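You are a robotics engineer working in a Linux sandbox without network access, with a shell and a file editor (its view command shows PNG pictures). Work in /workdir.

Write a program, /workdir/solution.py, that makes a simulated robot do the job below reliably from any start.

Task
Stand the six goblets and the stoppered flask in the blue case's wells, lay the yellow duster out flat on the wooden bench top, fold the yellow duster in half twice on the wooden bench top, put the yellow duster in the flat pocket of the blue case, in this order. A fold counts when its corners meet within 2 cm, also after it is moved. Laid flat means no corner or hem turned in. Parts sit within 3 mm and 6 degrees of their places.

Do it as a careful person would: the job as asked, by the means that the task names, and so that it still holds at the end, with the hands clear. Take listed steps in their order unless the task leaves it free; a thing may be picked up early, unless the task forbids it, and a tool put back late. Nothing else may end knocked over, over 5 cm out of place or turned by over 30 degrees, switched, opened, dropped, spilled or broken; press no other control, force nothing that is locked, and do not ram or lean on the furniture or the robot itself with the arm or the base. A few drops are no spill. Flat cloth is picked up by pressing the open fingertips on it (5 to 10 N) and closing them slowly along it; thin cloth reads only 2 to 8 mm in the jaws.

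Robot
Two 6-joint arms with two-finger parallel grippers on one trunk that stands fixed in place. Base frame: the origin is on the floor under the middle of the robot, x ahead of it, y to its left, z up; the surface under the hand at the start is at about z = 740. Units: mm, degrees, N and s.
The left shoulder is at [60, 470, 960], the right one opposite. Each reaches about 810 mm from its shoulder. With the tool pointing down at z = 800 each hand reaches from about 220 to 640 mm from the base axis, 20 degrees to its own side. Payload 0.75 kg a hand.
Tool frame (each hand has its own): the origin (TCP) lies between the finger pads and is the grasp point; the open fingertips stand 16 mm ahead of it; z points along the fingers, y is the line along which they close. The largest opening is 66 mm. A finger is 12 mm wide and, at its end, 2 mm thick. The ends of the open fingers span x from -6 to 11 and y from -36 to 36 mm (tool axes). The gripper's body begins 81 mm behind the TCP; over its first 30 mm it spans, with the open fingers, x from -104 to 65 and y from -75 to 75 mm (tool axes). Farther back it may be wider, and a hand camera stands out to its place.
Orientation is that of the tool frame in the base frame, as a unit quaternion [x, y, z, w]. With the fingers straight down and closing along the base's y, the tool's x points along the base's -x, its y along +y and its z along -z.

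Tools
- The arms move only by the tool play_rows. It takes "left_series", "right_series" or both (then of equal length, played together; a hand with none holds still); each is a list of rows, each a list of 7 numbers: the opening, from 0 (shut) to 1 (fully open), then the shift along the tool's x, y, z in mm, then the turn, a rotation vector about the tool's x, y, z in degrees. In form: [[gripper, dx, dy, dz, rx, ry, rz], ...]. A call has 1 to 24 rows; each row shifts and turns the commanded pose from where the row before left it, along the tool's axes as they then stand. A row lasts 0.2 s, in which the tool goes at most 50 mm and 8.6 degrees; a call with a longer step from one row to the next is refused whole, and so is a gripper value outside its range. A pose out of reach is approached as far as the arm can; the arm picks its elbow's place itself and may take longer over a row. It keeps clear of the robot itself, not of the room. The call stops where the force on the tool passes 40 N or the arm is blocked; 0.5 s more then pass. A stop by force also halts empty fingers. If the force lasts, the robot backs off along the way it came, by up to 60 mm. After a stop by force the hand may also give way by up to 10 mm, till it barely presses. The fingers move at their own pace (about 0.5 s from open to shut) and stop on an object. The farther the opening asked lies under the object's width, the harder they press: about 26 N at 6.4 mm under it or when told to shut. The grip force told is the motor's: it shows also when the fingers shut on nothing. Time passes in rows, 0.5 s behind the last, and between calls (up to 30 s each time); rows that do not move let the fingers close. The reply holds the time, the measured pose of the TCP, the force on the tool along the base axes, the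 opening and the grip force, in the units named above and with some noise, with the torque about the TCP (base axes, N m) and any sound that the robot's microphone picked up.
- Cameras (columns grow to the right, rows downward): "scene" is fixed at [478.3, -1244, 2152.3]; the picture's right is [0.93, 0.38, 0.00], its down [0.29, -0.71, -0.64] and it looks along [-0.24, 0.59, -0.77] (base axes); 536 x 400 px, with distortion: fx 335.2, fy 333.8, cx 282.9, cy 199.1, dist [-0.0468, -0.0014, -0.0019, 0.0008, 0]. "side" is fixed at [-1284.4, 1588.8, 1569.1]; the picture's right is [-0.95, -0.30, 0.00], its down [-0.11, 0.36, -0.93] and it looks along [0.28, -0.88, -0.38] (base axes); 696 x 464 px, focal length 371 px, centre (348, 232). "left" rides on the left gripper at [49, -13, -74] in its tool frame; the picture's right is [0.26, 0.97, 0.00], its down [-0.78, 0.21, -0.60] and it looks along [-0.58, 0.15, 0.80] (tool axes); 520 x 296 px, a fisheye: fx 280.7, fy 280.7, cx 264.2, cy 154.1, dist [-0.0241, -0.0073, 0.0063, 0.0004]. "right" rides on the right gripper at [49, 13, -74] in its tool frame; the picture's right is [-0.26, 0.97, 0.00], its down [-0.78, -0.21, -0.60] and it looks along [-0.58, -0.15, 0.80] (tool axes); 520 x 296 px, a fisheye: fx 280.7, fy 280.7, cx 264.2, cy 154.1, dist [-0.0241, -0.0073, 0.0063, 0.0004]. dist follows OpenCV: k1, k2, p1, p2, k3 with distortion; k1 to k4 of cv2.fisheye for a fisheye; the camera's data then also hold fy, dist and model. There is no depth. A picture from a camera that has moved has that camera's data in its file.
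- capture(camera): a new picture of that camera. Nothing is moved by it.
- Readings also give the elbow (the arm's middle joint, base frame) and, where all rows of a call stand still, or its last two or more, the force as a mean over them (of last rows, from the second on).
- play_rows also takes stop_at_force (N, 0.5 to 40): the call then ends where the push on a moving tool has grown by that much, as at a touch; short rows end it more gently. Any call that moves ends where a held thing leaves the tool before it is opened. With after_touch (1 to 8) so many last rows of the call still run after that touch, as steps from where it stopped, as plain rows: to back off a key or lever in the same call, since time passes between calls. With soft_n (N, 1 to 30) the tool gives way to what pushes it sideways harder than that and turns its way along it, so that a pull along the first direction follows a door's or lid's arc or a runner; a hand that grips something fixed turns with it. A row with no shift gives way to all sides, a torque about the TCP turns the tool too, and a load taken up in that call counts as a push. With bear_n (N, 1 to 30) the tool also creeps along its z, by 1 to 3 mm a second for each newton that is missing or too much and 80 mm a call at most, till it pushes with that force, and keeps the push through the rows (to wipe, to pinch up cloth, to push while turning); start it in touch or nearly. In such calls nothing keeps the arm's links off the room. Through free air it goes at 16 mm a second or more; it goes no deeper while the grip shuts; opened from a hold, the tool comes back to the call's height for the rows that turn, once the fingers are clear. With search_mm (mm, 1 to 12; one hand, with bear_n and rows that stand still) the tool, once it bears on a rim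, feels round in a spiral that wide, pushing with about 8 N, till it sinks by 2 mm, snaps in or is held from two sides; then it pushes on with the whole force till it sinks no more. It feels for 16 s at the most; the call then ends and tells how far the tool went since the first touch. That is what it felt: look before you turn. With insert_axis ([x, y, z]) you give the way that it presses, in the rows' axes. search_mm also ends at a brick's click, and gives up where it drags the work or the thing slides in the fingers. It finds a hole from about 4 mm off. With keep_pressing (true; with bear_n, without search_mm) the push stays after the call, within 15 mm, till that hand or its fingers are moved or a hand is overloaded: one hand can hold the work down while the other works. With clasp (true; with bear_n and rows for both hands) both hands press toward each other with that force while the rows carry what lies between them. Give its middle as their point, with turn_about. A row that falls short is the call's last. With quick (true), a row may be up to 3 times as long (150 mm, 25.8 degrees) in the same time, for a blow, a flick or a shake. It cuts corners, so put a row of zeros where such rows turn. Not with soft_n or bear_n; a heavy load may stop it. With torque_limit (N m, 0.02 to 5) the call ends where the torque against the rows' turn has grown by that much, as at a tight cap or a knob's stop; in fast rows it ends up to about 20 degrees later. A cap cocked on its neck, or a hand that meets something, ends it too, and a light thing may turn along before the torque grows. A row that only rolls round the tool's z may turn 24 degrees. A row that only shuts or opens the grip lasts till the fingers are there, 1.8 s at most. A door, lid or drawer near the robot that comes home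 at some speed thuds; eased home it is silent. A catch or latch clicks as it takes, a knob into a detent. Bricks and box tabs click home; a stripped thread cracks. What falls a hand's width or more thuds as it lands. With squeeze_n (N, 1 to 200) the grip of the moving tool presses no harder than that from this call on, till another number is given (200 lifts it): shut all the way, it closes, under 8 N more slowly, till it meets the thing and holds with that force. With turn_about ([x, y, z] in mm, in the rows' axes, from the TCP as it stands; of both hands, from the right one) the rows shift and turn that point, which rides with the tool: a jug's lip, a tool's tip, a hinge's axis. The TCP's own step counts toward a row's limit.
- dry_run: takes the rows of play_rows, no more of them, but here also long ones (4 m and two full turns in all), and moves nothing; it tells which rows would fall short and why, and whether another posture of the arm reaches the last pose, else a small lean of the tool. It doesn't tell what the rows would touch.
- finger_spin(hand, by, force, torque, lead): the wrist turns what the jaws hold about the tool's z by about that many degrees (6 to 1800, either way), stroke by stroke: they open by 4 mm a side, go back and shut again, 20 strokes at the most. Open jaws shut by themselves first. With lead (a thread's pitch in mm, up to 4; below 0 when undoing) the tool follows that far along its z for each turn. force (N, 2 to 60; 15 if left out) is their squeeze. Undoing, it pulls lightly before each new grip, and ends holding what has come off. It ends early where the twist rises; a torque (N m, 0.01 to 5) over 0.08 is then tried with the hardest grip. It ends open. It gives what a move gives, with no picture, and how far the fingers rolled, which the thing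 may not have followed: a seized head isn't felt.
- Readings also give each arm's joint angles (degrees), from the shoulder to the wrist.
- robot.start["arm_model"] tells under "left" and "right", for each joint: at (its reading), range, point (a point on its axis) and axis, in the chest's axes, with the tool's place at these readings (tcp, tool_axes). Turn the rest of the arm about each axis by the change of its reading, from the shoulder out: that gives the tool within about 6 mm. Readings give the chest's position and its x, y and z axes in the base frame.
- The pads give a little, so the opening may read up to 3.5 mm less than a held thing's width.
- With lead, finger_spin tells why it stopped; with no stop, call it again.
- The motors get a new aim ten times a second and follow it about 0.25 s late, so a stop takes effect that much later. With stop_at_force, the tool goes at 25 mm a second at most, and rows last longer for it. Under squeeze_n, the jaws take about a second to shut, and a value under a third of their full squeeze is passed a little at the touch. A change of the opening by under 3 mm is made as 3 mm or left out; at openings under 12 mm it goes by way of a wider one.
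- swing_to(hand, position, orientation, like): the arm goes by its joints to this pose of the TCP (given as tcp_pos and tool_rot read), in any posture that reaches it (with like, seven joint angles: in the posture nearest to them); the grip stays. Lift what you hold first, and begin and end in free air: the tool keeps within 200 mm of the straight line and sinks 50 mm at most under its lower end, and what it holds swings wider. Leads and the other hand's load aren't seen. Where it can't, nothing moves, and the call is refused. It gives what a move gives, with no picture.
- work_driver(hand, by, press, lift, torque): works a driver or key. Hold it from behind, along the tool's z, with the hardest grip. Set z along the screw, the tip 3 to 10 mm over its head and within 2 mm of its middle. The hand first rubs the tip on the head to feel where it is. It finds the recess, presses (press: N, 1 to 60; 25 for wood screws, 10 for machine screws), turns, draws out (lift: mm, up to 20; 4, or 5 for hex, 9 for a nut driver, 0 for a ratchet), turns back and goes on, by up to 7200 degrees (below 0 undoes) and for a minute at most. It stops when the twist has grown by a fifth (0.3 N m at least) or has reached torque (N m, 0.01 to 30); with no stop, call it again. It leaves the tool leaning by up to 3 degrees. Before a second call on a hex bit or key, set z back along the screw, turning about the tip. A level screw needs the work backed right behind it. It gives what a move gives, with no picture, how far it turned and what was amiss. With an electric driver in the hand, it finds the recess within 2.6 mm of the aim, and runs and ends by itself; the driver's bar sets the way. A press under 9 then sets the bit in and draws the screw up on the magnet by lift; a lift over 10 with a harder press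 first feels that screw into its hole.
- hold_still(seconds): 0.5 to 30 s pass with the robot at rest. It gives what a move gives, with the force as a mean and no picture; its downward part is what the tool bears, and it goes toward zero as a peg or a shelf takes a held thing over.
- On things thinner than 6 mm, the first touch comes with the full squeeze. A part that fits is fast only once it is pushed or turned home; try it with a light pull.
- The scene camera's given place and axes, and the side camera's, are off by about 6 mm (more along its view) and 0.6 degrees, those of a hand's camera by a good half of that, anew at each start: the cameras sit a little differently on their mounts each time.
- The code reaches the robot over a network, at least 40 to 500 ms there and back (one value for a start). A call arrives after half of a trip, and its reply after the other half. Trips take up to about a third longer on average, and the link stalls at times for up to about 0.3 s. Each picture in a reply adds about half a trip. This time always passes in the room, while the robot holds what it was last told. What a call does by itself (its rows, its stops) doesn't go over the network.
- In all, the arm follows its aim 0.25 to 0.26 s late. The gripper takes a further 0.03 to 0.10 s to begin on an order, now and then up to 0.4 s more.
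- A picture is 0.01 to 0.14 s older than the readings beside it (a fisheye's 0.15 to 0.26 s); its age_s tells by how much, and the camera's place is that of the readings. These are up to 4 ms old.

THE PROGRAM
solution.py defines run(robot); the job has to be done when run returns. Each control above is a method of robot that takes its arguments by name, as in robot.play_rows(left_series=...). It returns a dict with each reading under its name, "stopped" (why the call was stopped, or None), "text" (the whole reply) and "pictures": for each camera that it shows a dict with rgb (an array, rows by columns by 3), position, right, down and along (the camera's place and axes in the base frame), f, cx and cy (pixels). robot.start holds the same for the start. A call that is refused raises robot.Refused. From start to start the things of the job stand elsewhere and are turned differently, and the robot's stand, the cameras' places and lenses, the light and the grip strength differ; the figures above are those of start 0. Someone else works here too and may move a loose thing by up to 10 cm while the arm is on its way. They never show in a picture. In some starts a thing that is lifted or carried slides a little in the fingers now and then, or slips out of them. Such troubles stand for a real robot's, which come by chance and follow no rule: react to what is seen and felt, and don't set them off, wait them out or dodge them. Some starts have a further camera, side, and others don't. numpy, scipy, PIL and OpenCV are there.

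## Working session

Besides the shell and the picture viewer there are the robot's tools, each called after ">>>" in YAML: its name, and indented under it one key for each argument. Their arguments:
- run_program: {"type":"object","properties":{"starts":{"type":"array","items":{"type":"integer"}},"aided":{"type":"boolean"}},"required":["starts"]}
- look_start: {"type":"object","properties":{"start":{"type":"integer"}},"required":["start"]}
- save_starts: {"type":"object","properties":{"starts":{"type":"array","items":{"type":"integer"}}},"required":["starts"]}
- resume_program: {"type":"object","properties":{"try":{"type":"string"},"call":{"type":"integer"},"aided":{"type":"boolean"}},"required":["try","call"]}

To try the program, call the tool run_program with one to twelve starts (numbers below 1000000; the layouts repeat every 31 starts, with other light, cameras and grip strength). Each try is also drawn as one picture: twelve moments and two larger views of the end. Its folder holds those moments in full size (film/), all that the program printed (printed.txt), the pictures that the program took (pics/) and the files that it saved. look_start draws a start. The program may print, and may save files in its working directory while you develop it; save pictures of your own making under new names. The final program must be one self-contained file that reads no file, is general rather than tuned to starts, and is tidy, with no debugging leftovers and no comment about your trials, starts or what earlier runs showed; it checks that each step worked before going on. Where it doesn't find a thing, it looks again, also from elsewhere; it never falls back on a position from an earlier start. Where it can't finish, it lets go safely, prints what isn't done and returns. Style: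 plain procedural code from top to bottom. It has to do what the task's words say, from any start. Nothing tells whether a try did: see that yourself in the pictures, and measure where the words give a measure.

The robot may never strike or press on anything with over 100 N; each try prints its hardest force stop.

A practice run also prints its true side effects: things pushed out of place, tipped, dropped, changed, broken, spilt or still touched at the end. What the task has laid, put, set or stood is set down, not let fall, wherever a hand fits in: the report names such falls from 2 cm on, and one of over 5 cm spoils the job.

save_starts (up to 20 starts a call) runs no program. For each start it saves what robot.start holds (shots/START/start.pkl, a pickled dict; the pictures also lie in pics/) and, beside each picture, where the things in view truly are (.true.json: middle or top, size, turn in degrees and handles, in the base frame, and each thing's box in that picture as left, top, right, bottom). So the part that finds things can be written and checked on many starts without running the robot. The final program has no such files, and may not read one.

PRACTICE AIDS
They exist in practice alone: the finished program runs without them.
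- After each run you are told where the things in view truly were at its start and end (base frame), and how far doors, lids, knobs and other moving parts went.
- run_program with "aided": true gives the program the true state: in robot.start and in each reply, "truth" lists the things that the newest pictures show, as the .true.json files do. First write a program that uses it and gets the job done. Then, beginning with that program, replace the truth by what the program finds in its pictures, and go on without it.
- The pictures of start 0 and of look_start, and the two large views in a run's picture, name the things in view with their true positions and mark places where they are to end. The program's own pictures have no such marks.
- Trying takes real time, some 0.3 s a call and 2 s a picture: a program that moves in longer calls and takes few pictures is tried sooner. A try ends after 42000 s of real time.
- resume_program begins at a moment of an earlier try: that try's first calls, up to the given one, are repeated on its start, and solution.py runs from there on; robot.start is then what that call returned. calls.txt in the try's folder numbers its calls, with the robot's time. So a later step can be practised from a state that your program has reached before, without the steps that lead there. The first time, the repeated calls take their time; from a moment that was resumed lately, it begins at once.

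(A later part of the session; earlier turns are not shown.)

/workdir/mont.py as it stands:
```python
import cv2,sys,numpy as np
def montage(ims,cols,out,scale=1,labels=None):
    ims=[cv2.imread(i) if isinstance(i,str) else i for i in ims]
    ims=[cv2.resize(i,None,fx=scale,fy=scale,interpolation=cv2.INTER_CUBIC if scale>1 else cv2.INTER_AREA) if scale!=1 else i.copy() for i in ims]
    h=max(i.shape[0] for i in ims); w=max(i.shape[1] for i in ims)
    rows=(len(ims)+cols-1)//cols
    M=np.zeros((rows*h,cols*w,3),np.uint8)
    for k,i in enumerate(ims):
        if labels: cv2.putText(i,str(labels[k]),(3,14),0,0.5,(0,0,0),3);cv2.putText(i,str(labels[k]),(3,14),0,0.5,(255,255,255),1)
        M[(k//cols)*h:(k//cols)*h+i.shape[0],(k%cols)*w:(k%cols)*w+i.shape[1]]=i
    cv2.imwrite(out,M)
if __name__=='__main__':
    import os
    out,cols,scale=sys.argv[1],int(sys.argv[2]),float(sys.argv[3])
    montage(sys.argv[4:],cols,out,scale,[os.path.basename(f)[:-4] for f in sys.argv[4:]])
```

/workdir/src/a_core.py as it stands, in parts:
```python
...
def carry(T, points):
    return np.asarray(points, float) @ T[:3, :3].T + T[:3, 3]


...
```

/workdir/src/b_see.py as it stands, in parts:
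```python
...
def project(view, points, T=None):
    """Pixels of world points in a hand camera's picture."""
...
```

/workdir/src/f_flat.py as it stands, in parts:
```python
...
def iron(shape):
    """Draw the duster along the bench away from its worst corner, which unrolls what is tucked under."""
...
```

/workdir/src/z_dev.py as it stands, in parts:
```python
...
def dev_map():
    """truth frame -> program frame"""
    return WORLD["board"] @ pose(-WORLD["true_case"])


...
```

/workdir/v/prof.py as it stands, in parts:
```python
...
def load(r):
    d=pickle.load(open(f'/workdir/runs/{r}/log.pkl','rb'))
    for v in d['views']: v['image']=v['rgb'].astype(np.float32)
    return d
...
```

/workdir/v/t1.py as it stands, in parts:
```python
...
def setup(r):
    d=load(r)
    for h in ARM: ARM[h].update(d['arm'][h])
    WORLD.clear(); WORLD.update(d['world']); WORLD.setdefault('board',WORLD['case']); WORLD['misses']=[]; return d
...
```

```bash
cd /workdir; cat v/t1.py | head -30; cat v/fake.py; grep -h "lowest\|truth\|corners in tool\|MISHAP\|hung" runs/059_start{3,4,10,13}/log.txt | sed 's/ sides.*//; s/\.0//g; s/, /,/g' | cut -c1-170
```

```text
from prof import *
import solution as S, glob
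def setup(r):
    d=load(r)
    for h in ARM: ARM[h].update(d['arm'][h])
    WORLD.clear(); WORLD.update(d['world']); WORLD.setdefault('board',WORLD['case']); WORLD['misses']=[]; return d
def draw(v,things,s=1):
    im=cv2.resize(v['rgb'][:,:,::-1],None,fx=s,fy=s,interpolation=cv2.INTER_CUBIC).copy()
    for t in things:
        _,at,n,g=edges_in_view(v,t['kind'],t['T'])
        for p,k in zip(at,g): cv2.circle(im,tuple(np.rint((p+.5)*s-.5).astype(int)),0 if s<2 else 1,(255,0,0) if k else (255,255,0),-1)
    return im
KIND={'small goblet':'goblet','engraved flask':'flask','flask stopper':'stopper'}
if __name__=="__main__":
  for r in sorted(glob.glob('/workdir/runs/031*')):
    r=r.split('/')[-1]; d=setup(r); V=[v for v in d['views'] if v.get('tag')=='survey']
    DEV['lines'].clear(); t0=time.time()
    th=find_standing(V); dt=time.time()-t0
    out=[]
    for t in d['extra']:
        if t.get('late') and not t['tilt'] and 'stop' not in t['name']:
            c=[x for x in th if x['kind']==KIND[t['name']] and length((x['T'][:3,3]-t['centre'])[:2])<10]
            out.append("%s %.2f"%((c[0]['T'][:2,3]-t['centre'][:2]).round(1),c[0]['share']) if c else 'MISS')
    print(r,len(th),'%.1fs'%dt,out); print('    rejected',sorted([float(l.split()[-1]) for l in DEV['lines'] if float(l.split()[-1])<=.36])[::-1][:6])
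from t1 import *
class Fake:
    class Refused(Exception): pass
    def __init__(s): s.T={h:chain(h,ARM[h]["q"])[0] for h in ARM}; s.q={h:ARM[h]["q"].copy() for h in ARM}; s.w={h:ARM[h]["width"] for h in ARM}; s.least=999; s.rows=0
    def reply(s):
        r=dict(stopped=None,text="")
        for h in ARM:
            q=s.q[h]; r[h+"_tcp_pos"]=s.T[h][:3,3]; r[h+"_tool_rot"]=Rotation.from_matrix(s.T[h][:3,:3]).as_quat()
            r[h+"_joint angles"]=[q[0],q[1],0,*q[2:]]; r[h+"_grip_width"]=s.w[h]; r[h+"_torque"]=r[h+"_contact_force"]=np.zeros(3)
        return r
    def play_rows(s,**k):
        for h in ARM:
            for row in k.get(h+"_series",[]):
                s.T[h]=s.T[h]@pose(row[1:4],spin(row[4:])); q=joints_for(h,s.T[h],s.q[h]); s.rows+=1
                if q is None: print("  out of reach",h,s.T[h][:3,3].round()); continue
                if np.abs(q-s.q[h]).max()>40: print("  jump",h,s.q[h].round(),q.round())
                s.q[h]=q; s.w[h]=max(row[0]*66,2); s.least=min(s.least,clearance(h,true_tool(h,q),s.w[h]))
        return s.reply()
    def swing_to(s,hand,position,orientation,like):
        s.T[hand]=pose(position,Rotation.from_quat(orientation).as_matrix()); s.q[hand]=joints_for(hand,s.T[hand],s.q[hand]); return s.reply()
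    def capture(s,**k): return {}
def fake(run):
    d=setup(run); S.dev_now=S.dev_mark=S.dev_report=lambda *a:None
    for h in ARM: ARM[h]["lag"]*=0; ARM[h]["command"]=chain(h,ARM[h]["q"])[0]
    WORLD["robot"]=f=Fake(); WORLD["bench end"]=carry(WORLD["board"],[-45,727,0])[1]
    WORLD["rods"] = [(carry(WORLD["case"], (x, y, POCKET)), carry(WORLD["case"], (x, y, 885 if radius > 20 else 830)), radius + 3) for x, y, radius in WELLS]
    return f
def put(hand,T,grip=0.0,near=USUAL):
    f=WORLD["robot"]; q=true_joints(hand,T,near); ARM[hand].update(q=q,command=chain(hand,q)[0],grip=grip,width=max(grip,2)); f.T[hand]=chain(hand,q)[0]; f.q[hand]=q; f.w[hand]=max(grip,2)
def attempt(name,fn):
    f=WORLD["robot"]; f.least=999; f.rows=0
    try: fn(); print(name,"ok least",round(f.least),"rows",f.rows)
    except (Mishap,GiveUp) as e: print(name,"FAILS",e,[l.strip()[-40:] for l in traceback.format_exc().splitlines() if "line" in l and "solution" in l])
[47 97s] lowest [ 408.  134. 1137.] 1136 stem [ 404.  141. 1157.] 697
[47 97s] truth open 0.11 top 1421 corners [[332,119,1355],[360,157,1250],[410,131,1126],[379,90,1276]]
[61 131s] lowest [ 398.  125. 1138.] 1136 stem [ 398.  140. 1157.] 471
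[61 131s] truth open 0.11 top 1424 corners [[327,124,1358],[360,163,1252],[397,119,1128],[374,93,1280]]
[66 144s] corners in tool [[-178,62,116],[-64,46,80],[-2,-2,-28],[-124,1,59]] 1.5
[87 204s] hung 234 open 0.14 top 1119 corners [[365,388,843],[339,377,1061],[337,136,1119],[377,129,871]]
[186 469s] MISHAP the clamp at the bench's end missed
[213 534s] lowest [ 399.  133. 1051.] 1049 stem [ 401.  140. 1070.] 983
[213 534s] truth open 0.15 top 1402 corners [[369,181,1158],[386,118,1045],[374,113,1157],[392,133,1402]]
[227 567s] lowest [ 397.  129. 1048.] 1046 stem [ 400.  137. 1067.] 908
[227 567s] truth open 0.15 top 1401 corners [[370,181,1157],[385,116,1043],[372,110,1155],[390,132,1401]]
[241 600s] lowest [ 402.  123. 1051.] 1049 stem [ 405.  132. 1070.] 954
[241 600s] truth open 0.15 top 1403 corners [[369,175,1159],[390,109,1045],[371,108,1156],[390,131,1403]]
[248 622s] MISHAP the hanging duster's lowest corner was missed
[273 690s] lowest [ 377.  126. 1117.] 1115 stem [ 374.  136. 1136.] 466
[273 690s] truth open 0.12 top 1426 corners [[398,114,1257],[361,128,1104],[317,67,1237],[393,128,1416]]
[278 703s] corners in tool [[-90,-30,91],[14,4,-27],[-134,13,15],[-200,-23,204]] 2.7
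[296 755s] hung 163 open 0.13 top 1111 corners [[316,92,890],[329,104,1093],[334,268,1091],[384,283,855]]
[317 811s] hung 244 open 0.22 top 1111 corners [[289,244,922],[328,105,1093],[357,225,959],[351,405,1058]]
[46 79s] lowest [ 378.  123. 1177.] 1175 stem [ 383.  128. 1196.] 232
[46 79s] truth open 0.12 top 1425 corners [[329,110,1425],[346,139,1351],[373,123,1168],[416,50,1215]]
[53 92s] lowest [ 487.  192. 1108.] 1106 stem [ 486.  173. 1127.] 161
[53 92s] truth open 0.13 top 1341 corners [[331,110,1341],[339,158,1279],[360,152,1086],[407,81,1117]]
[60 105s] lowest [ 281.  144. 1087.] 1085 stem [ 280.  125. 1106.] 264
[60 105s] truth open 0.14 top 1321 corners [[205,71,1304],[231,118,1277],[250,122,1081],[294,58,1104]]
[67 125s] MISHAP the hanging duster's lowest corner was missed
[92 188s] lowest [ 410.  171. 1096.] 1094 stem [ 408.  176. 1115.] 846
[92 188s] truth open 0.15 top 1409 corners [[409,49,1199],[380,169,1402],[334,127,1184],[408,166,1088]]
[97 200s] corners in tool [[-142,-61,-17],[-221,21,192],[-104,40,-1],[11,-2,-14]] 1.9
[110 234s] MISHAP a pinch missed
[134 285s] lowest [ 401.  130. 1192.] 1190 stem [ 410.  151. 1210.] 324
[134 285s] truth open 0.14 top 1394 corners [[342,123,1301],[434,206,1278],[332,145,1326],[418,150,1169]]
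[141 298s] lowest [ 373.  152. 1093.] 1091 stem [ 369.  143. 1112.] 501
[141 298s] truth open 0.14 top 1297 corners [[301,126,1209],[401,202,1178],[290,149,1244],[373,153,1066]]
[148 318s] corners in tool [[-90,53,29],[11,3,86],[-104,73,65],[55,-4,-23]] 2.1
[150 327s] MISHAP out of reach
[45 86s] lowest [ 345.  131. 1195.] 1193 stem [ 350.  135. 1214.] 874
[45 86s] truth open 0.11 top 1422 corners [[347,102,1186],[410,113,1219],[410,96,1389],[350,94,1269]]
[52 99s] lowest [ 401.  205. 1108.] 1106 stem [ 401.  205. 1127.] 1180
[52 99s] truth open 0.14 top 1305 corners [[370,135,1087],[429,157,1114],[444,103,1269],[368,110,1167]]
[59 112s] lowest [ 490.  197. 1093.] 1091 stem [ 485.  186. 1112.] 293
[59 112s] truth open 0.13 top 1307 corners [[347,57,1086],[407,74,1111],[419,32,1273],[343,39,1167]]
[59 112s] MISHAP the hanging duster's lowest corner was missed
[85 180s] lowest [ 390.   83. 1147.] 1145 stem [ 392.   99. 1166.] 629
[85 180s] truth open 0.14 top 1387 corners [[332,117,1314],[387,167,1218],[397,85,1127],[371,114,1174]]
[90 198s] corners in tool [[-118,60,101],[1,40,86],[14,-1,-30],[-4,18,19]] 2.2
[109 245s] hung 187 open 0.14 top 1125 corners [[317,278,839],[267,97,884],[335,61,1109],[323,283,1062]]
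[127 280s] MISHAP a pinch missed
[154 343s] lowest [ 383.  211. 1100.] 1097 stem [ 378.  216. 1118.] 565
[154 343s] truth open 0.11 top 1393 corners [[380,194,1098],[371,155,1194],[360,108,1362],[405,105,1196]]
[161 356s] lowest [ 384.  118. 1098.] 1097 stem [ 383.  118. 1119.] 361
[161 356s] truth open 0.11 top 1395 corners [[383,107,1092],[375,70,1190],[359,28,1366],[401,21,1194]]
[166 368s] corners in tool [[33,-14,-9],[-81,-15,22],[-239,-22,111],[-103,-62,4]] 1.6
[180 404s] MISHAP a pinch missed
[45 81s] lowest [ 366.   55. 1137.] 1136 stem [ 361.   82. 1156.] 117
[45 81s] truth open 0.13 top 1392 corners [[378,152,1248],[382,149,1372],[459,160,1181],[372,90,1113]]
[50 94s] corners in tool [[-11,33,125],[-102,23,210],[71,-44,116],[54,-10,-4]] 1.4
[65 126s] MISHAP a pinch missed
[89 180s] lowest [ 317.  137. 1167.] 1166 stem [ 319.  135. 1187.] 104
[89 180s] truth open 0.12 top 1405 corners [[389,76,1245],[385,180,1372],[396,61,1224],[314,133,1156]]
[96 192s] lowest [ 383.  130. 1110.] 1109 stem [ 393.  125. 1130.] 460
[96 192s] truth open 0.11 top 1336 corners [[449,92,1173],[445,186,1312],[459,76,1151],[380,125,1089]]
[101 204s] corners in tool [[-53,-79,43],[-105,-33,196],[-44,-96,21],[8,1,-14]] 1.4
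[108 220s] MISHAP no corner trails behind the draped duster
[135 284s] lowest [ 351.  169. 1172.] 1169 stem [ 363.  156. 1190.] 827
[135 284s] truth open 0.16 top 1406 corners [[361,127,1256],[351,158,1140],[386,140,1191],[394,99,1363]]
[142 296s] lowest [ 390.  156. 1087.] 1085 stem [ 387.  153. 1106.] 617
[142 296s] truth open 0.16 top 1329 corners [[384,109,1186],[365,133,1068],[403,124,1114],[415,79,1282]]
[147 308s] corners in tool [[-85,-24,31],[21,-5,-37],[-17,-35,-1],[-164,-65,89]] 1.7
[161 337s] MISHAP a pinch missed
```

```bash
cd /workdir/v; cat prof.py | head -20; cat > h1.py <<'E'
from t1 import *
import sys; sys.path.insert(0,'/workdir')
from mont import montage
def hangs(run):
    d=setup(run); V=[v for v in d['views'] if v['hand']=='right' and v['T'][2,3]>1000 and v['tools']['left'][2,3]>1250 and v['width']>60]
    return d,[V[i:i+3] for i in range(0,len(V),3)]
def truth_of(v):
    t=[t for t in v['truth'] or [] if t['name']=='yellow duster']
    return carry(dev_map(),t[0]['own_corners']) if t else None
if __name__=="__main__":
  ims=[];lab=[]
  for run,ks in (('059_start3',(0,2)),('059_start13',(0,)),('059_start4',(0,3))):
    d,G=hangs(run)
    for k in ks:
        for v in G[k]:
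            im=v['rgb'][:,:,::-1].copy(); c=truth_of(v)
            if c is not None:
                for i,p in enumerate(project(v,c)): cv2.circle(im,tuple(np.rint(p).astype(int)),4,(0,0,255),1)
            ims.append(im[::-1,::-1].copy()); lab.append('%s c%d'%(run[4:],v['call']))
  montage(ims,3,'/workdir/v/a.png',0.8,lab)
E
python3 h1.py
```

```text
import sys; sys.path.insert(0,'/workdir')
from solution import *
from mont import montage
def load(r):
    d=pickle.load(open(f'/workdir/runs/{r}/log.pkl','rb'))
    for v in d['views']: v['image']=v['rgb'].astype(np.float32)
    return d
def axis_of(t):
    return turn(2,t['yaw'])@turn(0,t['tilt'])@UP
def unwarp(v,c,a,H,R,s=7):
    e=unit(np.cross(a,c-v['T'][:3,3]))
    h,r=np.meshgrid(np.arange(H/2+6,-H/2-6,-1/s),np.arange(-R,R,1/s),indexing='ij')
    im=sample(v['image'],project(v,c+h[...,None]*a+r[...,None]*e)).astype(np.uint8)[:,:,::-1].copy()
    for k in range(0,int(H)+6,5):
        y=int((H+6-k)*s); cv2.line(im,(0,y),(12 if k%10 else 20,y),(255,255,255),1)
        if k%10==0: cv2.putText(im,str(k),(22,y+4),0,0.4,(255,255,255),1)
        for r in range(-25,26,5): cv2.circle(im,(int((R+r)*s),y),1,(255,255,0),-1)
    return im
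if __name__=="__main__":
    d=load('031_start4'); ims=[]
```

View /workdir/v/a.png

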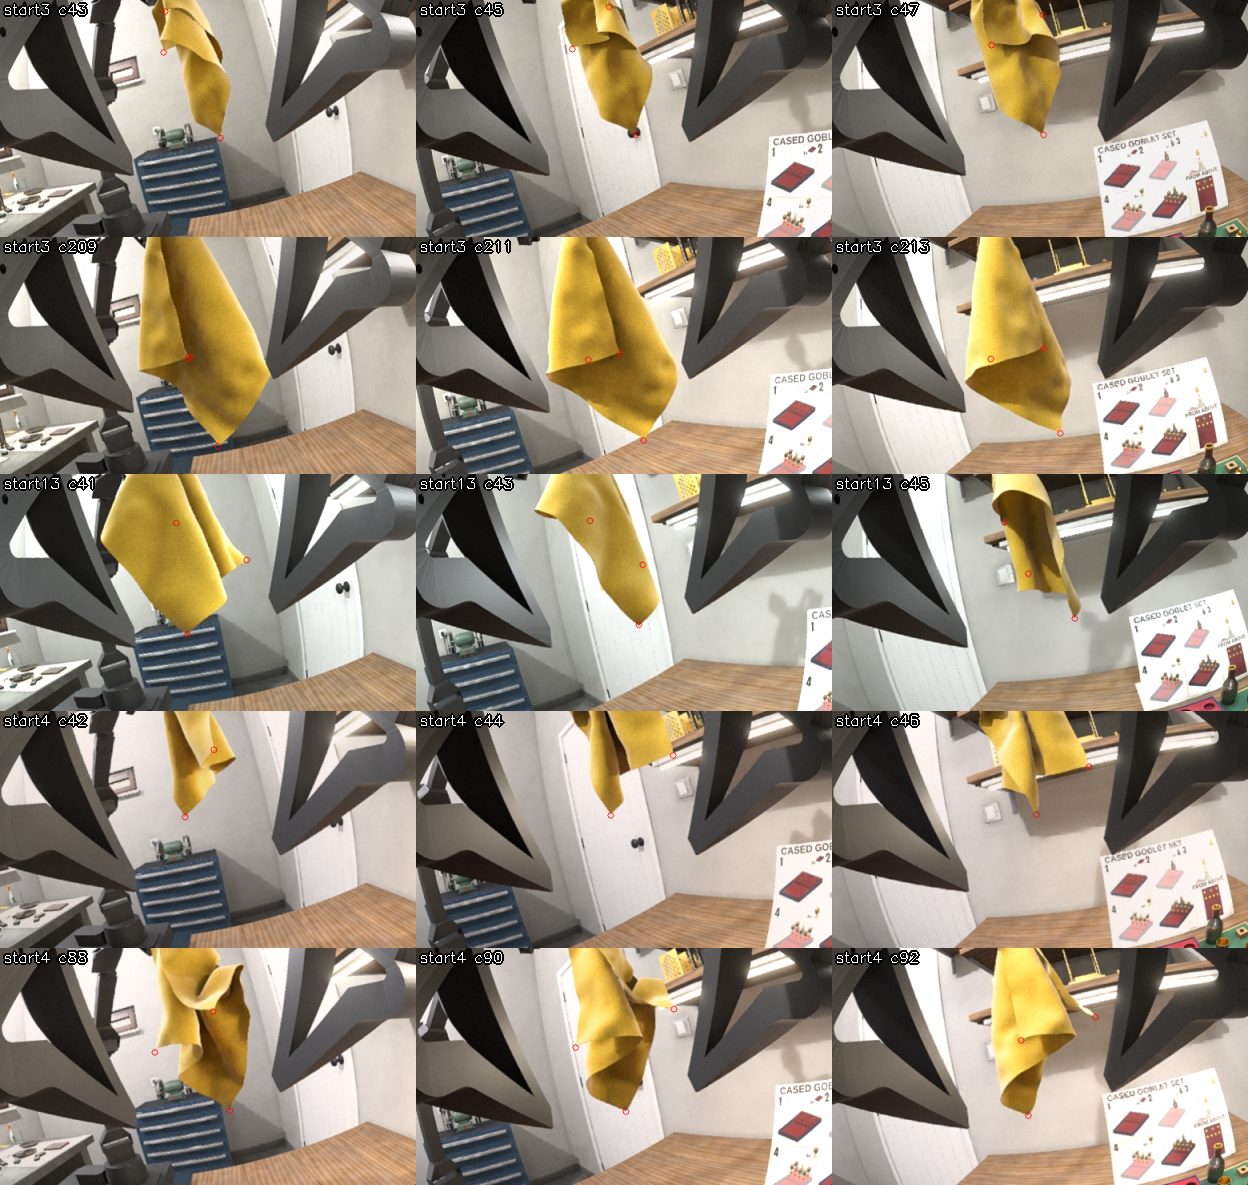

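```bash
cd /workdir; cat maps.py; for s in 4 10 13 3; do echo == $s; grep "tail\|pinch left\|shut\|MISHAP\|glance view\|draped\|stopped" runs/059_start$s/log.txt | sed 's/ sides.*//; s/\.0//g; s/, /,/g; s/  */ /g; s/np.int64//g' | cut -c1-150 | head -42; done
```

```text
import pickle,numpy as np,cv2,sys
from mont import montage
# maps.py RUN[,RUN] cols scale [ids] : only the maps -> v/a.png
ims=[];lab=[]
for r in sys.argv[1].split(','):
    L=pickle.load(open('/workdir/runs/%s/log.pkl'%r,'rb')); S=L.get('shown') or {}
    ids=sorted(S) if len(sys.argv)<5 else [sorted(S)[int(i)] for i in sys.argv[4].split(',')]
    for i in ids: ims.append(S[i][:,:,::-1].copy()); lab.append('%s %d'%(r[9:],i))
montage(ims,int(sys.argv[2]),'/workdir/v/a.png',float(sys.argv[3]),lab)
== 4
[34 52s] pinch left [537. 322. 744.] yaw -62 tilt 0 down [ 3.3 -0.2 -4.6 -0.1 -0.2 -0. ] [-3.8 1.7 9.8]
[35 56s] stopped: stopped in row 8 (left hand): the held thing left the tool; the commanded pose is now the measured one
[36 58s] shut [ 8.2 -1.7 -4.1 -0.3 -1.5 -0. ] width 2.5
[67 125s] MISHAP the hanging duster's lowest corner was missed
[81 156s] pinch left [531. 338. 744.] yaw -2 tilt 0 down [ 4.6 -1.2 -4.8 -0.4 -0.6 0.3] [-9.2 2.7 8.5]
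[82 166s] shut [ 7.6 -3.7 -4.6 -0.6 -1.6 -0.1] width 1.9
[100 212s] draped open 0.27 top 855 corners [[316,175,741],[467,319,825],[293,211,741],[389,71,854]]
[104 219s] glance view 25 n 1 area 24175 open 0.29
[104 219s] tail [294. 212.] held [390. 92. 828.] (array([294.,212.]),127,-23,[19,179])
[105 223s] stopped: stopped in row 13 (left hand): the force on the tool passed its limit at 40 N (the readings are from after the stop) (hand on the 
[106 225s] stopped: stopped in row 7 (left hand): the force on the tool passed its limit at 40 N (the readings are from after the stop) (hand on the o
[107 227s] pinch left [322. 212. 744.] yaw -71 tilt 0 down [53.2 5.4 36. -6.4 -5.3 15.1] [-3.6 4.2 6.8]
[108 231s] shut [53.7 5.2 35.7 -6.5 -5.3 15.2] width 0
[110 234s] MISHAP a pinch missed
[123 259s] pinch left [371. 240. 744.] yaw 29 tilt 0 down [ 1.9 -0.9 -4. -0.2 -0.4 0. ] [ 0. 0.3 10.3]
[124 263s] shut [ 2.6 -1.9 -3.6 -0.3 -0.5 0.4] width 2.3
[143 303s] stopped: out of reach
[150 327s] stopped: out of reach
[150 327s] MISHAP out of reach
[153 330s] stopped: out of reach
== 10
[34 57s] pinch left [568. 299. 744.] yaw -25 tilt 0 down [ 4.4 -0.5 -1.1 -0.3 -0.4 0.1] [-12.5 4.4 9.8]
[35 65s] shut [ 6.6 -2.1 -0.7 -0. -1.1 0. ] width 4
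[59 112s] MISHAP the hanging duster's lowest corner was missed
[74 150s] pinch left [396. 351. 744.] yaw 42 tilt 0 down [ 1.9 -0.2 -2.1 -0.1 -0.5 0.3] [ 0.2 -0.2 11.1]
[75 159s] shut [ 2.3 1.8 -2.2 0. -0.3 0.7] width 2.5
[93 209s] draped open 0.32 top 878 corners [[364,270,755],[321,239,741],[393,59,867],[291,164,743]]
[97 216s] glance view 25 n 1 area 32103 open 0.36
[97 216s] tail [292. 168.] held [393. 88. 827.] (array([292.,166.]),96,9,[50,74])
[100 222s] pinch left [312. 179. 744.] yaw -39 tilt 0 down [ 2.7 1.1 -2.9 -0. -0.1 0.8] [-0.5 1.6 11.4]
[101 226s] shut [ 3.5 1.3 -3. -0.2 -0. 0.6] width 1.9
[111 252s] draped open 0.51 top 878 corners [[235,273,748],[248,73,749],[391,65,869],[435,268,783]]
[115 260s] glance view 26 n 1 area 33513 open 0.49
[115 260s] tail [239. 276.] held [392. 91. 827.] (array([240.,277.]),86,-42,[154,139])
[118 263s] glance view 27 n 1 area 33567 open 0.52
[118 263s] tail [252. 270.] held [424. 72. 826.] (array([253.,271.]),91,-44,[159,139])
[121 267s] glance view 28 n 1 area 32486 open 0.53
[121 267s] tail [271. 261.] held [445. 57. 825.] (array([272.,262.]),90,-45,[137,154])
[124 274s] pinch left [295. 254. 744.] yaw -90 tilt 0 down [-0.2 -1.2 -3.1 -0.3 -0.1 0.1] [-0.1 0.6 10.4]
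[125 278s] shut [-0.1 -1.1 -3. -0.3 -0.1 -0.1] width 0
[127 280s] MISHAP a pinch missed
[143 318s] pinch left [369. 102. 744.] yaw -118 tilt 0 down [ 1.3 0.9 -2. 0.1 0. 0.2] [-3.4 4.8 10.2]
[144 322s] shut [ 1.4 -1.2 -2.2 -0.3 -0.4 0.2] width 8.5
[170 381s] draped open 0.24 top 862 corners [[371,55,841],[340,250,748],[423,275,791],[334,224,740]]
[174 389s] glance view 36 n 1 area 23661 open 0.28
[174 389s] tail [327. 229.] held [390. 91. 831.] (array([327.,229.]),138,-31,[29,69])
[175 393s] stopped: stopped in row 15 (left hand): the arm was blocked (hand on the other arm); the commanded pose is now the measured one
[177 398s] pinch left [351. 222. 744.] yaw -87 tilt 0 down [43. 20.8 45. -3.1 -3.4 12.6] [14.5 9.2 19.3]
[178 401s] shut [34.2 16.9 50.7 -2.4 -3.2 9.2] width 0
[179 402s] stopped: stopped in row 5 (left hand): the force on the tool passed its limit at 40 N (the readings are from after the stop) (hand on the o
[180 404s] MISHAP a pinch missed
== 13
[34 52s] pinch left [519. 288. 744.] yaw 37 tilt 0 down [ 0.6 -0.9 -3.1 -0.3 -0.4 0.1] [-2.8 1. 9.5]
[35 60s] shut [ 2.3 -1.5 -2.3 -0.4 -0.7 0.1] width 3.5
[54 106s] draped open 0.34 top 843 corners [[366,181,749],[450,248,787],[280,198,741],[356,6,831]]
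[57 113s] stopped: out of reach
[58 113s] glance view 15 n 1 area 32704 open 0.39
[58 113s] tail [279. 195.] held [392. 36. 830.] (array([280.,196.]),85,-26,[117,64])
[60 116s] stopped: out of reach
[61 116s] stopped: out of reach
[62 118s] pinch left [305. 194. 744.] yaw -37 tilt 0 down [-21.4 -9.7 196.1 27. 15.2 32.6] [ 8.4 -10.8 5.5]
[63 121s] shut [-23.7 -8.1 191.8 26.4 15. 32.4] width 0
[64 125s] stopped: stopped in row 15 (left hand): the force on the tool passed its limit at 40 N (the readings are from after the stop) (hand on the o
[65 126s] MISHAP a pinch missed
[78 152s] pinch left [454. 224. 744.] yaw -98 tilt 0 down [-0.2 -0.9 -4.3 -0.1 -0.4 -0.3] [-2.2 1.2 10.7]
[79 160s] shut [ 0.7 -1.3 -4.1 -0.3 -0.5 -0.2] width 2.9
[104 215s] draped open 0.32 top 847 corners [[313,207,741],[450,247,805],[291,166,741],[381,25,846]]
[107 220s] stopped: out of reach
[108 220s] glance view 23 n 1 area 32343 open 0.37
[108 220s] tail [290. 163.] held [381. 32. 815.] (array([309.,205.]),94,-29,[34,109])
[108 220s] MISHAP no corner trails behind the draped duster
[124 256s] pinch left [355. 65. 744.] yaw 26 tilt 0 down [ 1.1 0.3 -2.1 -0.2 -0.2 -0.1] [-3.8 4.5 10.5]
[125 264s] shut [ 2.6 -0.1 -2.4 -0.5 -0.3 -0.2] width 2
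[150 320s] draped open 0.25 top 876 corners [[402,96,787],[386,10,876],[339,85,741],[458,135,779]]
[153 326s] stopped: out of reach
[154 326s] glance view 31 n 1 area 21834 open 0.24
[154 326s] tail [318. 104.] held [382. 30. 824.] (array([317.,103.]),97,-12,[34,99])
[155 328s] stopped: out of reach
[156 329s] stopped: out of reach
[157 330s] stopped: out of reach
[158 332s] pinch left [341. 109. 744.] yaw -35 tilt 0 down [-53.7 68.7 195.4 27.6 18.5 25.5] [ 5.8 -7.3 3.5]
[159 335s] shut [-56.4 71.1 190. 26.8 18.3 25.3] width 0
[160 336s] stopped: out of reach
[161 337s] MISHAP a pinch missed
== 3
[36 64s] pinch left [477. 295. 744.] yaw -5 tilt 0 down [ 1.5 -1.6 -5. -0.2 -0.4 0.1] [-2.4 0.8 9.8]
[37 74s] shut [ 2.9 -2.6 -4.5 -0.4 -0.6 -0. ] width 4.2
[69 155s] draped open 0.27 top 873 corners [[394,337,802],[355,291,741],[394,130,873],[459,197,742]]
[73 163s] glance view 19 n 1 area 17260 open 0.33
[73 163s] tail [343. 285.] held [391. 132. 827.] (array([343.,284.]),102,-13,[99,74])
[77 173s] pinch left [367. 286. 744.] yaw -64 tilt 0 down [ 0. -0.5 -5.8 -0.2 -0.2 -0.1] [-0.5 0.2 10.4]
[78 182s] shut [ 0.4 -0.6 -5.7 -0.3 -0.1 0. ] width 2.1
[128 312s] pinch left [348. 390. 744.] yaw -89 tilt 0 down [ 0.5 -0.5 -5.4 0. 0.3 0.4] [-4.1 1.3 10.4]
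[129 321s] shut [ 2.7 -1.4 -5.6 -0.1 -0.4 0.3] width 2.1
[136 338s] shut [ 1. 8.6 0.6 1.8 -0.4 -0.2] width 1.5
[186 469s] MISHAP the clamp at the bench's end missed
[201 505s] pinch left [396. 483. 744.] yaw 4 tilt 0 down [ 0.9 -0.1 -5.1 -0. -0.2 -0.3] [-0.2 -0.4 10.9]
[202 508s] stopped: stopped in row 8 (left hand): the held thing left the tool; the commanded pose is now the measured one
[203 510s] shut [ 3.7 -0.4 -5. 0.5 -1. -0.6] width 2.1
[248 622s] MISHAP the hanging duster's lowest corner was missed
[262 659s] pinch left [497. 333. 744.] yaw 29 tilt 0 down [-0.9 -2.5 -5.2 -0.1 -0.2 -0. ] [-2.7 0.5 10.2]
[263 667s] shut [ 1. -0.2 -5.8 -0.3 -0.4 0.2] width 2.3
[281 715s] draped open 0.28 top 871 corners [[432,203,795],[379,102,858],[355,203,743],[462,314,806]]
[285 722s] glance view 46 n 1 area 18040 open 0.31
[285 722s] tail [310. 223.] held [388. 132. 827.] (array([310.,223.]),99,-11,[40,189])
[288 730s] pinch left [334. 227. 744.] yaw -59 tilt 0 down [ 5.4 4. -4.2 -0. -0.1 1.9] [0.8 3.1 8.1]
[289 738s] shut [ 5.7 3.8 -4.9 -0. -0.3 2. ] width 2.1
[298 762s] draped open 0.53 top 868 corners [[235,79,746],[378,103,856],[449,245,808],[300,282,766]]
[302 772s] glance view 47 n 1 area 28367 open 0.53
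[302 772s] tail [233. 80.] held [387. 133. 825.] (array([234., 78.]),93,38,[65,149])
[305 776s] glance view 48 n 1 area 21828 open 0.54
[305 776s] tail [269. 269.] held [421. 112. 823.] (array([273.,279.]),130,-37,[49,44])
[308 785s] pinch left [294. 268. 744.] yaw -102 tilt 0 down [-0.7 0.7 -5.3 -0.3 -0.1 0.1] [-0.1 1.1 11.6]
[309 794s] shut [-0.9 -0.4 -5.1 -0.3 -0.1 0.1] width 3.4
```

```bash
cd /workdir
python3 maps.py 059_start3,059_start4,059_start10,059_start13,048_start0,046_start5 3 1.0 0
```

```text
(no output)
```

View /workdir/v/a.png

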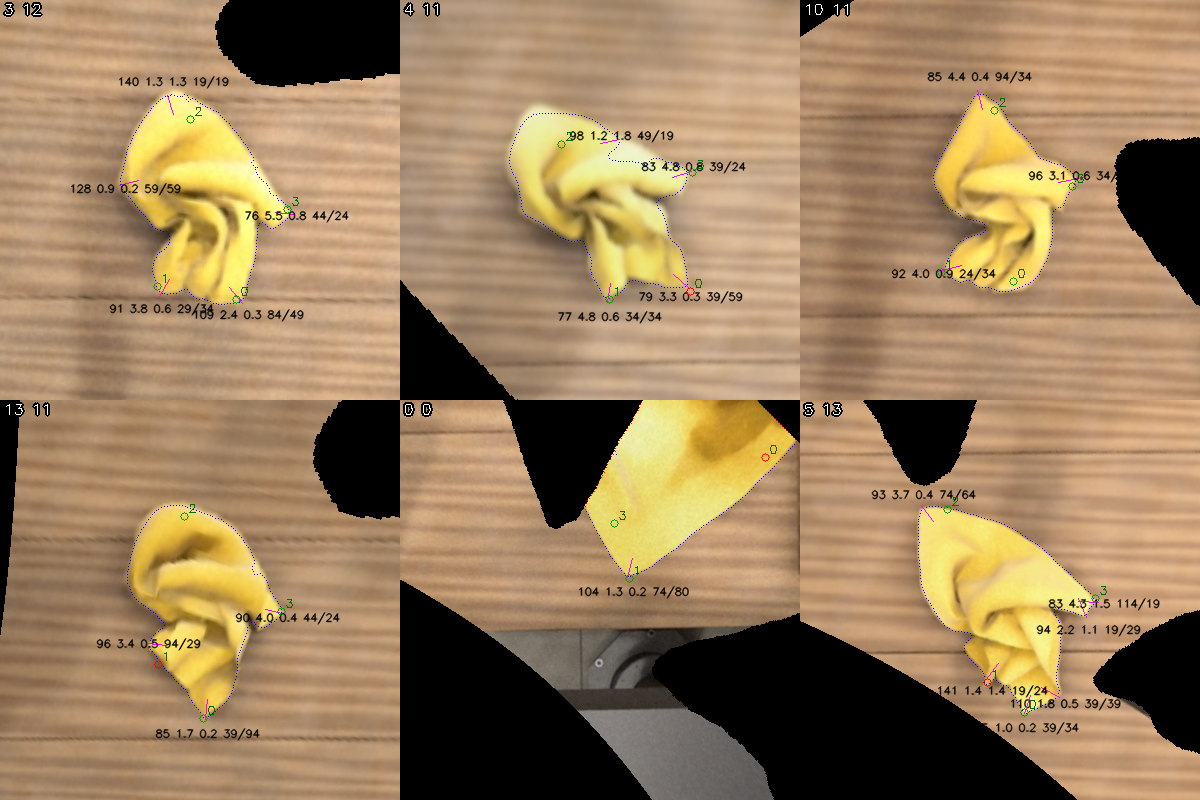

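```bash
cd /workdir/v; cat > r20.py <<'E'
from t1 import *
for run,calls in (('059_start13',(56,57,107,153)),('059_start4',(142,143,149,150))):
    d=setup(run)
    for c in d['calls']:
        if c[0] in calls: print(run,c[0],c[1],c[3][:700].replace('\n',' | '),'\n')
E
python3 r20.py; sed -n 280,292p ../src/b_see.py; python3 -c "
import pickle;d=pickle.load(open('/workdir/shots/0/start.pkl','rb'));print([(j['range']) for j in d['arm_model']['left']['joints']] if 'joints' in d['arm_model']['left'] else d['arm_model']['left'])"
```

```text
059_start13 56 play_rows clock: 109.8 | left_tcp_pos: [452.2, 232.1, 917.0] | left_tool_rot: [-0.222, 0.975, 0.003, 0.016] | left_contact_force: [2.5, 0.8, -7.0] | left_torque: [-0.12, -0.29, -0.05] | left_grip_width: 24.1 | left_finger_force: 0.1 | left_joint angles: [31.9, 22.7, 0.0, 86.2, -1.6, 70.0, 58.1] | left_elbow: [205.1, 380.1, 1214.0] | right_tcp_pos: [390.4, 37.7, 848.0] | right_tool_rot: [-0.654, 0.753, 0.051, 0.05] | right_contact_force: [-7.0, -11.3, 2.0] | right_torque: [-0.27, 0.07, 0.0] | right_grip_width: 1.4 | right_finger_force: 33.8 | right_joint angles: [55.5, 56.4, 0.0, 39.5, 4.4, 77.1, -27.2] | right_elbow: [220.1, -237.1, 1077.3] | left joints allow a turn about the tool's z of: [230.0, -110.0] | chest position: [-0.1, -0.1,  

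059_start13 57 play_rows clock: 112.8 | left_tcp_pos: [283.0, 178.4, 968.6] | left_tool_rot: [0.291, 0.912, 0.136, -0.257] | left_contact_force: [-8.2, 10.2, -2.2] | left_torque: [-0.22, -0.34, 0.04] | left_grip_width: 66.1 | left_finger_force: 0.1 | left_joint angles: [51.0, 26.1, 0.0, 77.1, 3.2, 110.4, 15.7] | left_elbow: [177.0, 326.1, 1202.9] | left hand out of reach, approached as far as the arm can: row 11 (row 11: the arm would meet the other arm; short by 16.0 mm and 6.0 degrees) | right_tcp_pos: [390.4, 37.8, 847.5] | right_tool_rot: [-0.656, 0.751, 0.052, 0.05] | right_contact_force: [-4.8, -7.8, 0.7] | right_torque: [-0.2, -0.05, 0.0] | right_grip_width: 1.4 | right_finger_force: 32.7 | right_joint angles: [55.5, 56.4, 0.0, 39.5, 4.4, 7 

059_start13 107 play_rows clock: 220.3 | left_tcp_pos: [367.2, 186.7, 940.3] | left_tool_rot: [0.606, 0.781, 0.079, -0.125] | left_contact_force: [-9.7, 9.9, -2.4] | left_torque: [-0.26, -0.16, -0.06] | left_grip_width: 65.8 | left_finger_force: 0.0 | left_joint angles: [46.0, 24.8, 0.0, 79.8, -6.9, 90.9, -28.9] | left_elbow: [185.0, 340.9, 1207.0] | left hand out of reach, approached as far as the arm can: row 4 (row 4: the arm would meet the other arm; short by 28.0 mm and 6.0 degrees) | right_tcp_pos: [379.5, 34.0, 832.2] | right_tool_rot: [-0.663, 0.747, 0.04, 0.028] | right_contact_force: [-7.7, -11.4, 1.8] | right_torque: [-0.19, -0.02, -0.05] | right_grip_width: 1.4 | right_finger_force: 32.8 | right_joint angles: [56.4, 57.4, 0.0, 40.2, 3.7 

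059_start13 153 play_rows clock: 326.2 | left_tcp_pos: [290.8, 172.0, 963.8] | left_tool_rot: [0.296, 0.912, 0.133, -0.251] | left_contact_force: [-8.4, 11.1, -2.6] | left_torque: [-0.21, -0.25, 0.02] | left_grip_width: 66.1 | left_finger_force: 0.1 | left_joint angles: [50.8, 27.8, 0.0, 75.0, 2.9, 110.1, 15.0] | left_elbow: [182.0, 320.7, 1198.1] | left hand out of reach, approached as far as the arm can: row 10 (row 10: the arm would meet the other arm; short by 18.0 mm and 7.0 degrees) | right_tcp_pos: [380.7, 32.4, 841.9] | right_tool_rot: [-0.665, 0.745, 0.042, 0.038] | right_contact_force: [-5.7, -8.6, 0.2] | right_torque: [-0.32, 0.05, 0.02] | right_grip_width: 1.4 | right_finger_force: 33.2 | right_joint angles: [56.2, 55.1, 0.0, 42.9, 3.6, 

059_start4 142 play_rows clock: 300.3 | left_tcp_pos: [341.4, 141.5, 1302.3] | left_tool_rot: [-0.223, 0.918, -0.295, 0.14] | left_contact_force: [-2.9, 4.0, -4.0] | left_torque: [-0.01, 0.04, -0.1] | left_grip_width: 2.1 | left_finger_force: 28.9 | left_joint angles: [48.7, 6.6, 0.0, 39.4, 1.5, 96.0, 76.7] | left_elbow: [122.1, 400.0, 1251.0] | right_tcp_pos: [285.6, -36.2, 995.5] | right_tool_rot: [-0.537, 0.798, 0.14, 0.235] | right_contact_force: [5.7, 10.4, 1.2] | right_torque: [-0.28, 0.07, 0.01] | right_grip_width: 65.7 | right_finger_force: 0.0 | right_joint angles: [61.9, 7.1, 0.0, 99.4, 2.2, 41.8, -7.3] | right_elbow: [105.0, -385.0, 1249.8] | right joints allow a turn about the tool's z of: [180.0, -160.0] | chest position: [-0.0, 0.1, 960. 

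059_start4 143 play_rows clock: 302.8 | left_tcp_pos: [341.5, 141.4, 1302.3] | left_tool_rot: [-0.223, 0.918, -0.295, 0.14] | left_contact_force: [-1.7, 2.3, -3.0] | left_torque: [0.03, 0.07, -0.04] | left_grip_width: 2.1 | left_finger_force: 29.0 | left_joint angles: [48.8, 6.6, 0.0, 39.4, 1.4, 96.0, 76.7] | left_elbow: [122.0, 399.0, 1251.0] | right_tcp_pos: [335.4, 84.1, 949.3] | right_tool_rot: [-0.517, 0.7, 0.258, 0.42] | right_contact_force: [-3.7, -7.9, 5.0] | right_torque: [-0.03, 0.16, 0.3] | right_grip_width: 65.7 | right_finger_force: 0.1 | right_joint angles: [61.8, 26.7, 0.0, 93.1, 76.2, 5.5, -84.2] | right_elbow: [149.1, -304.0, 1201.1] | right hand out of reach, approached as far as the arm can: row 8 (row 8: the arm can't take that p 

059_start4 149 play_rows clock: 324.2 | left_tcp_pos: [336.3, 202.0, 1047.5] | left_tool_rot: [-0.21, 0.978, -0.012, -0.002] | left_contact_force: [-3.6, 4.1, -0.5] | left_torque: [0.11, 0.28, -0.04] | left_grip_width: 2.1 | left_finger_force: 29.1 | left_joint angles: [43.6, 4.2, 0.0, 87.2, 0.9, 87.6, 67.8] | left_elbow: [119.1, 414.0, 1255.0] | right_tcp_pos: [315.9, 59.5, 1071.3] | right_tool_rot: [-0.649, 0.729, 0.139, 0.168] | right_contact_force: [1.5, 3.9, -4.5] | right_torque: [0.22, -0.22, -0.09] | right_grip_width: 2.1 | right_finger_force: 6.1 | right_joint angles: [61.3, 34.2, 0.0, 40.9, 8.5, 81.3, -21.6] | right_elbow: [163.9, -279.0, 1174.9] | left joints allow a turn about the tool's z of: [240.0, -100.0] | right joints allow a turn abo 

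059_start4 150 play_rows clock: 326.8 | left_tcp_pos: [226.0, 216.2, 967.6] | left_tool_rot: [-0.212, 0.977, -0.012, -0.007] | left_contact_force: [1.0, -0.5, 3.5] | left_torque: [0.15, 0.22, 0.02] | left_grip_width: 2.1 | left_finger_force: 29.4 | left_joint angles: [55.9, -8.2, 0.0, 117.3, 1.5, 69.9, 79.9] | left_elbow: [69.1, 457.0, 1264.8] | left hand out of reach, approached as far as the arm can: row 9 (row 9: the arm would meet the other arm; short by 14.0 mm and 0.0 degrees) | right_tcp_pos: [202.4, 80.4, 960.1] | right_tool_rot: [-0.657, 0.752, 0.025, 0.047] | right_contact_force: [-2.3, -16.1, -3.1] | right_torque: [-0.09, 0.11, -0.01] | right_grip_width: 2.1 | right_finger_force: 7.0 | right_joint angles: [75.7, 43.0, 0.0, 43.2, -0.7, 8 

def viewing_pose(hand, target, yaw, tilt, distance):
    """The tool's pose that shows `target` in the open upper middle of its camera's picture."""
    R = aimed(yaw, tilt)
    sight = R @ unit([-0.40, 0.10 * SIDE[hand], 0.91])
    return pose(np.asarray(target) - distance * sight - R @ ARM[hand]["mount"][:3, 3], R)


def park(hand):
    go(hand, pose([300, 430 * SIDE[hand], 1010], aimed(0)))


def recentre(hand):
    """Move the case, and all seen by it, so that this arm's base stands where it is told."""
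{'at': [52.59, 19.39, 0.0, 72.26, -0.03, 89.41, 52.3], 'range': [[-175.0, 175.0], [-104.0, 70.0], [0.0, 0.0], [2.0, 178.0], [-175.0, 175.0], [-105.0, 126.0], [-175.0, 175.0]], 'point': [[60.0, 470.0, -48.0], [60.0, 470.0, 0.0], [60.0, 470.0, 0.0], [154.6, 346.3, 263.2], [276.1, 187.5, 257.5], [336.8, 108.1, 254.6], [335.7, 109.6, 149.9]], 'axis': [[0.0, 0.0, -1.0], [0.7943, 0.6075, 0.0], [0.0, 0.0, 0.0], [0.7943, 0.6075, 0.0], [-0.6072, 0.794, 0.0288], [0.7943, 0.6075, 0.0005], [0.0108, -0.015, 0.9998]], 'slides': [False, False, False, False, False, False, False], 'tcp': [334.7, 111.1, 54.9], 'tool_axes': [[-0.9999, 0.0043, 0.0101], [0.0044, 0.9999, 0.015], [-0.01, 0.015, -0.9998]]}
```

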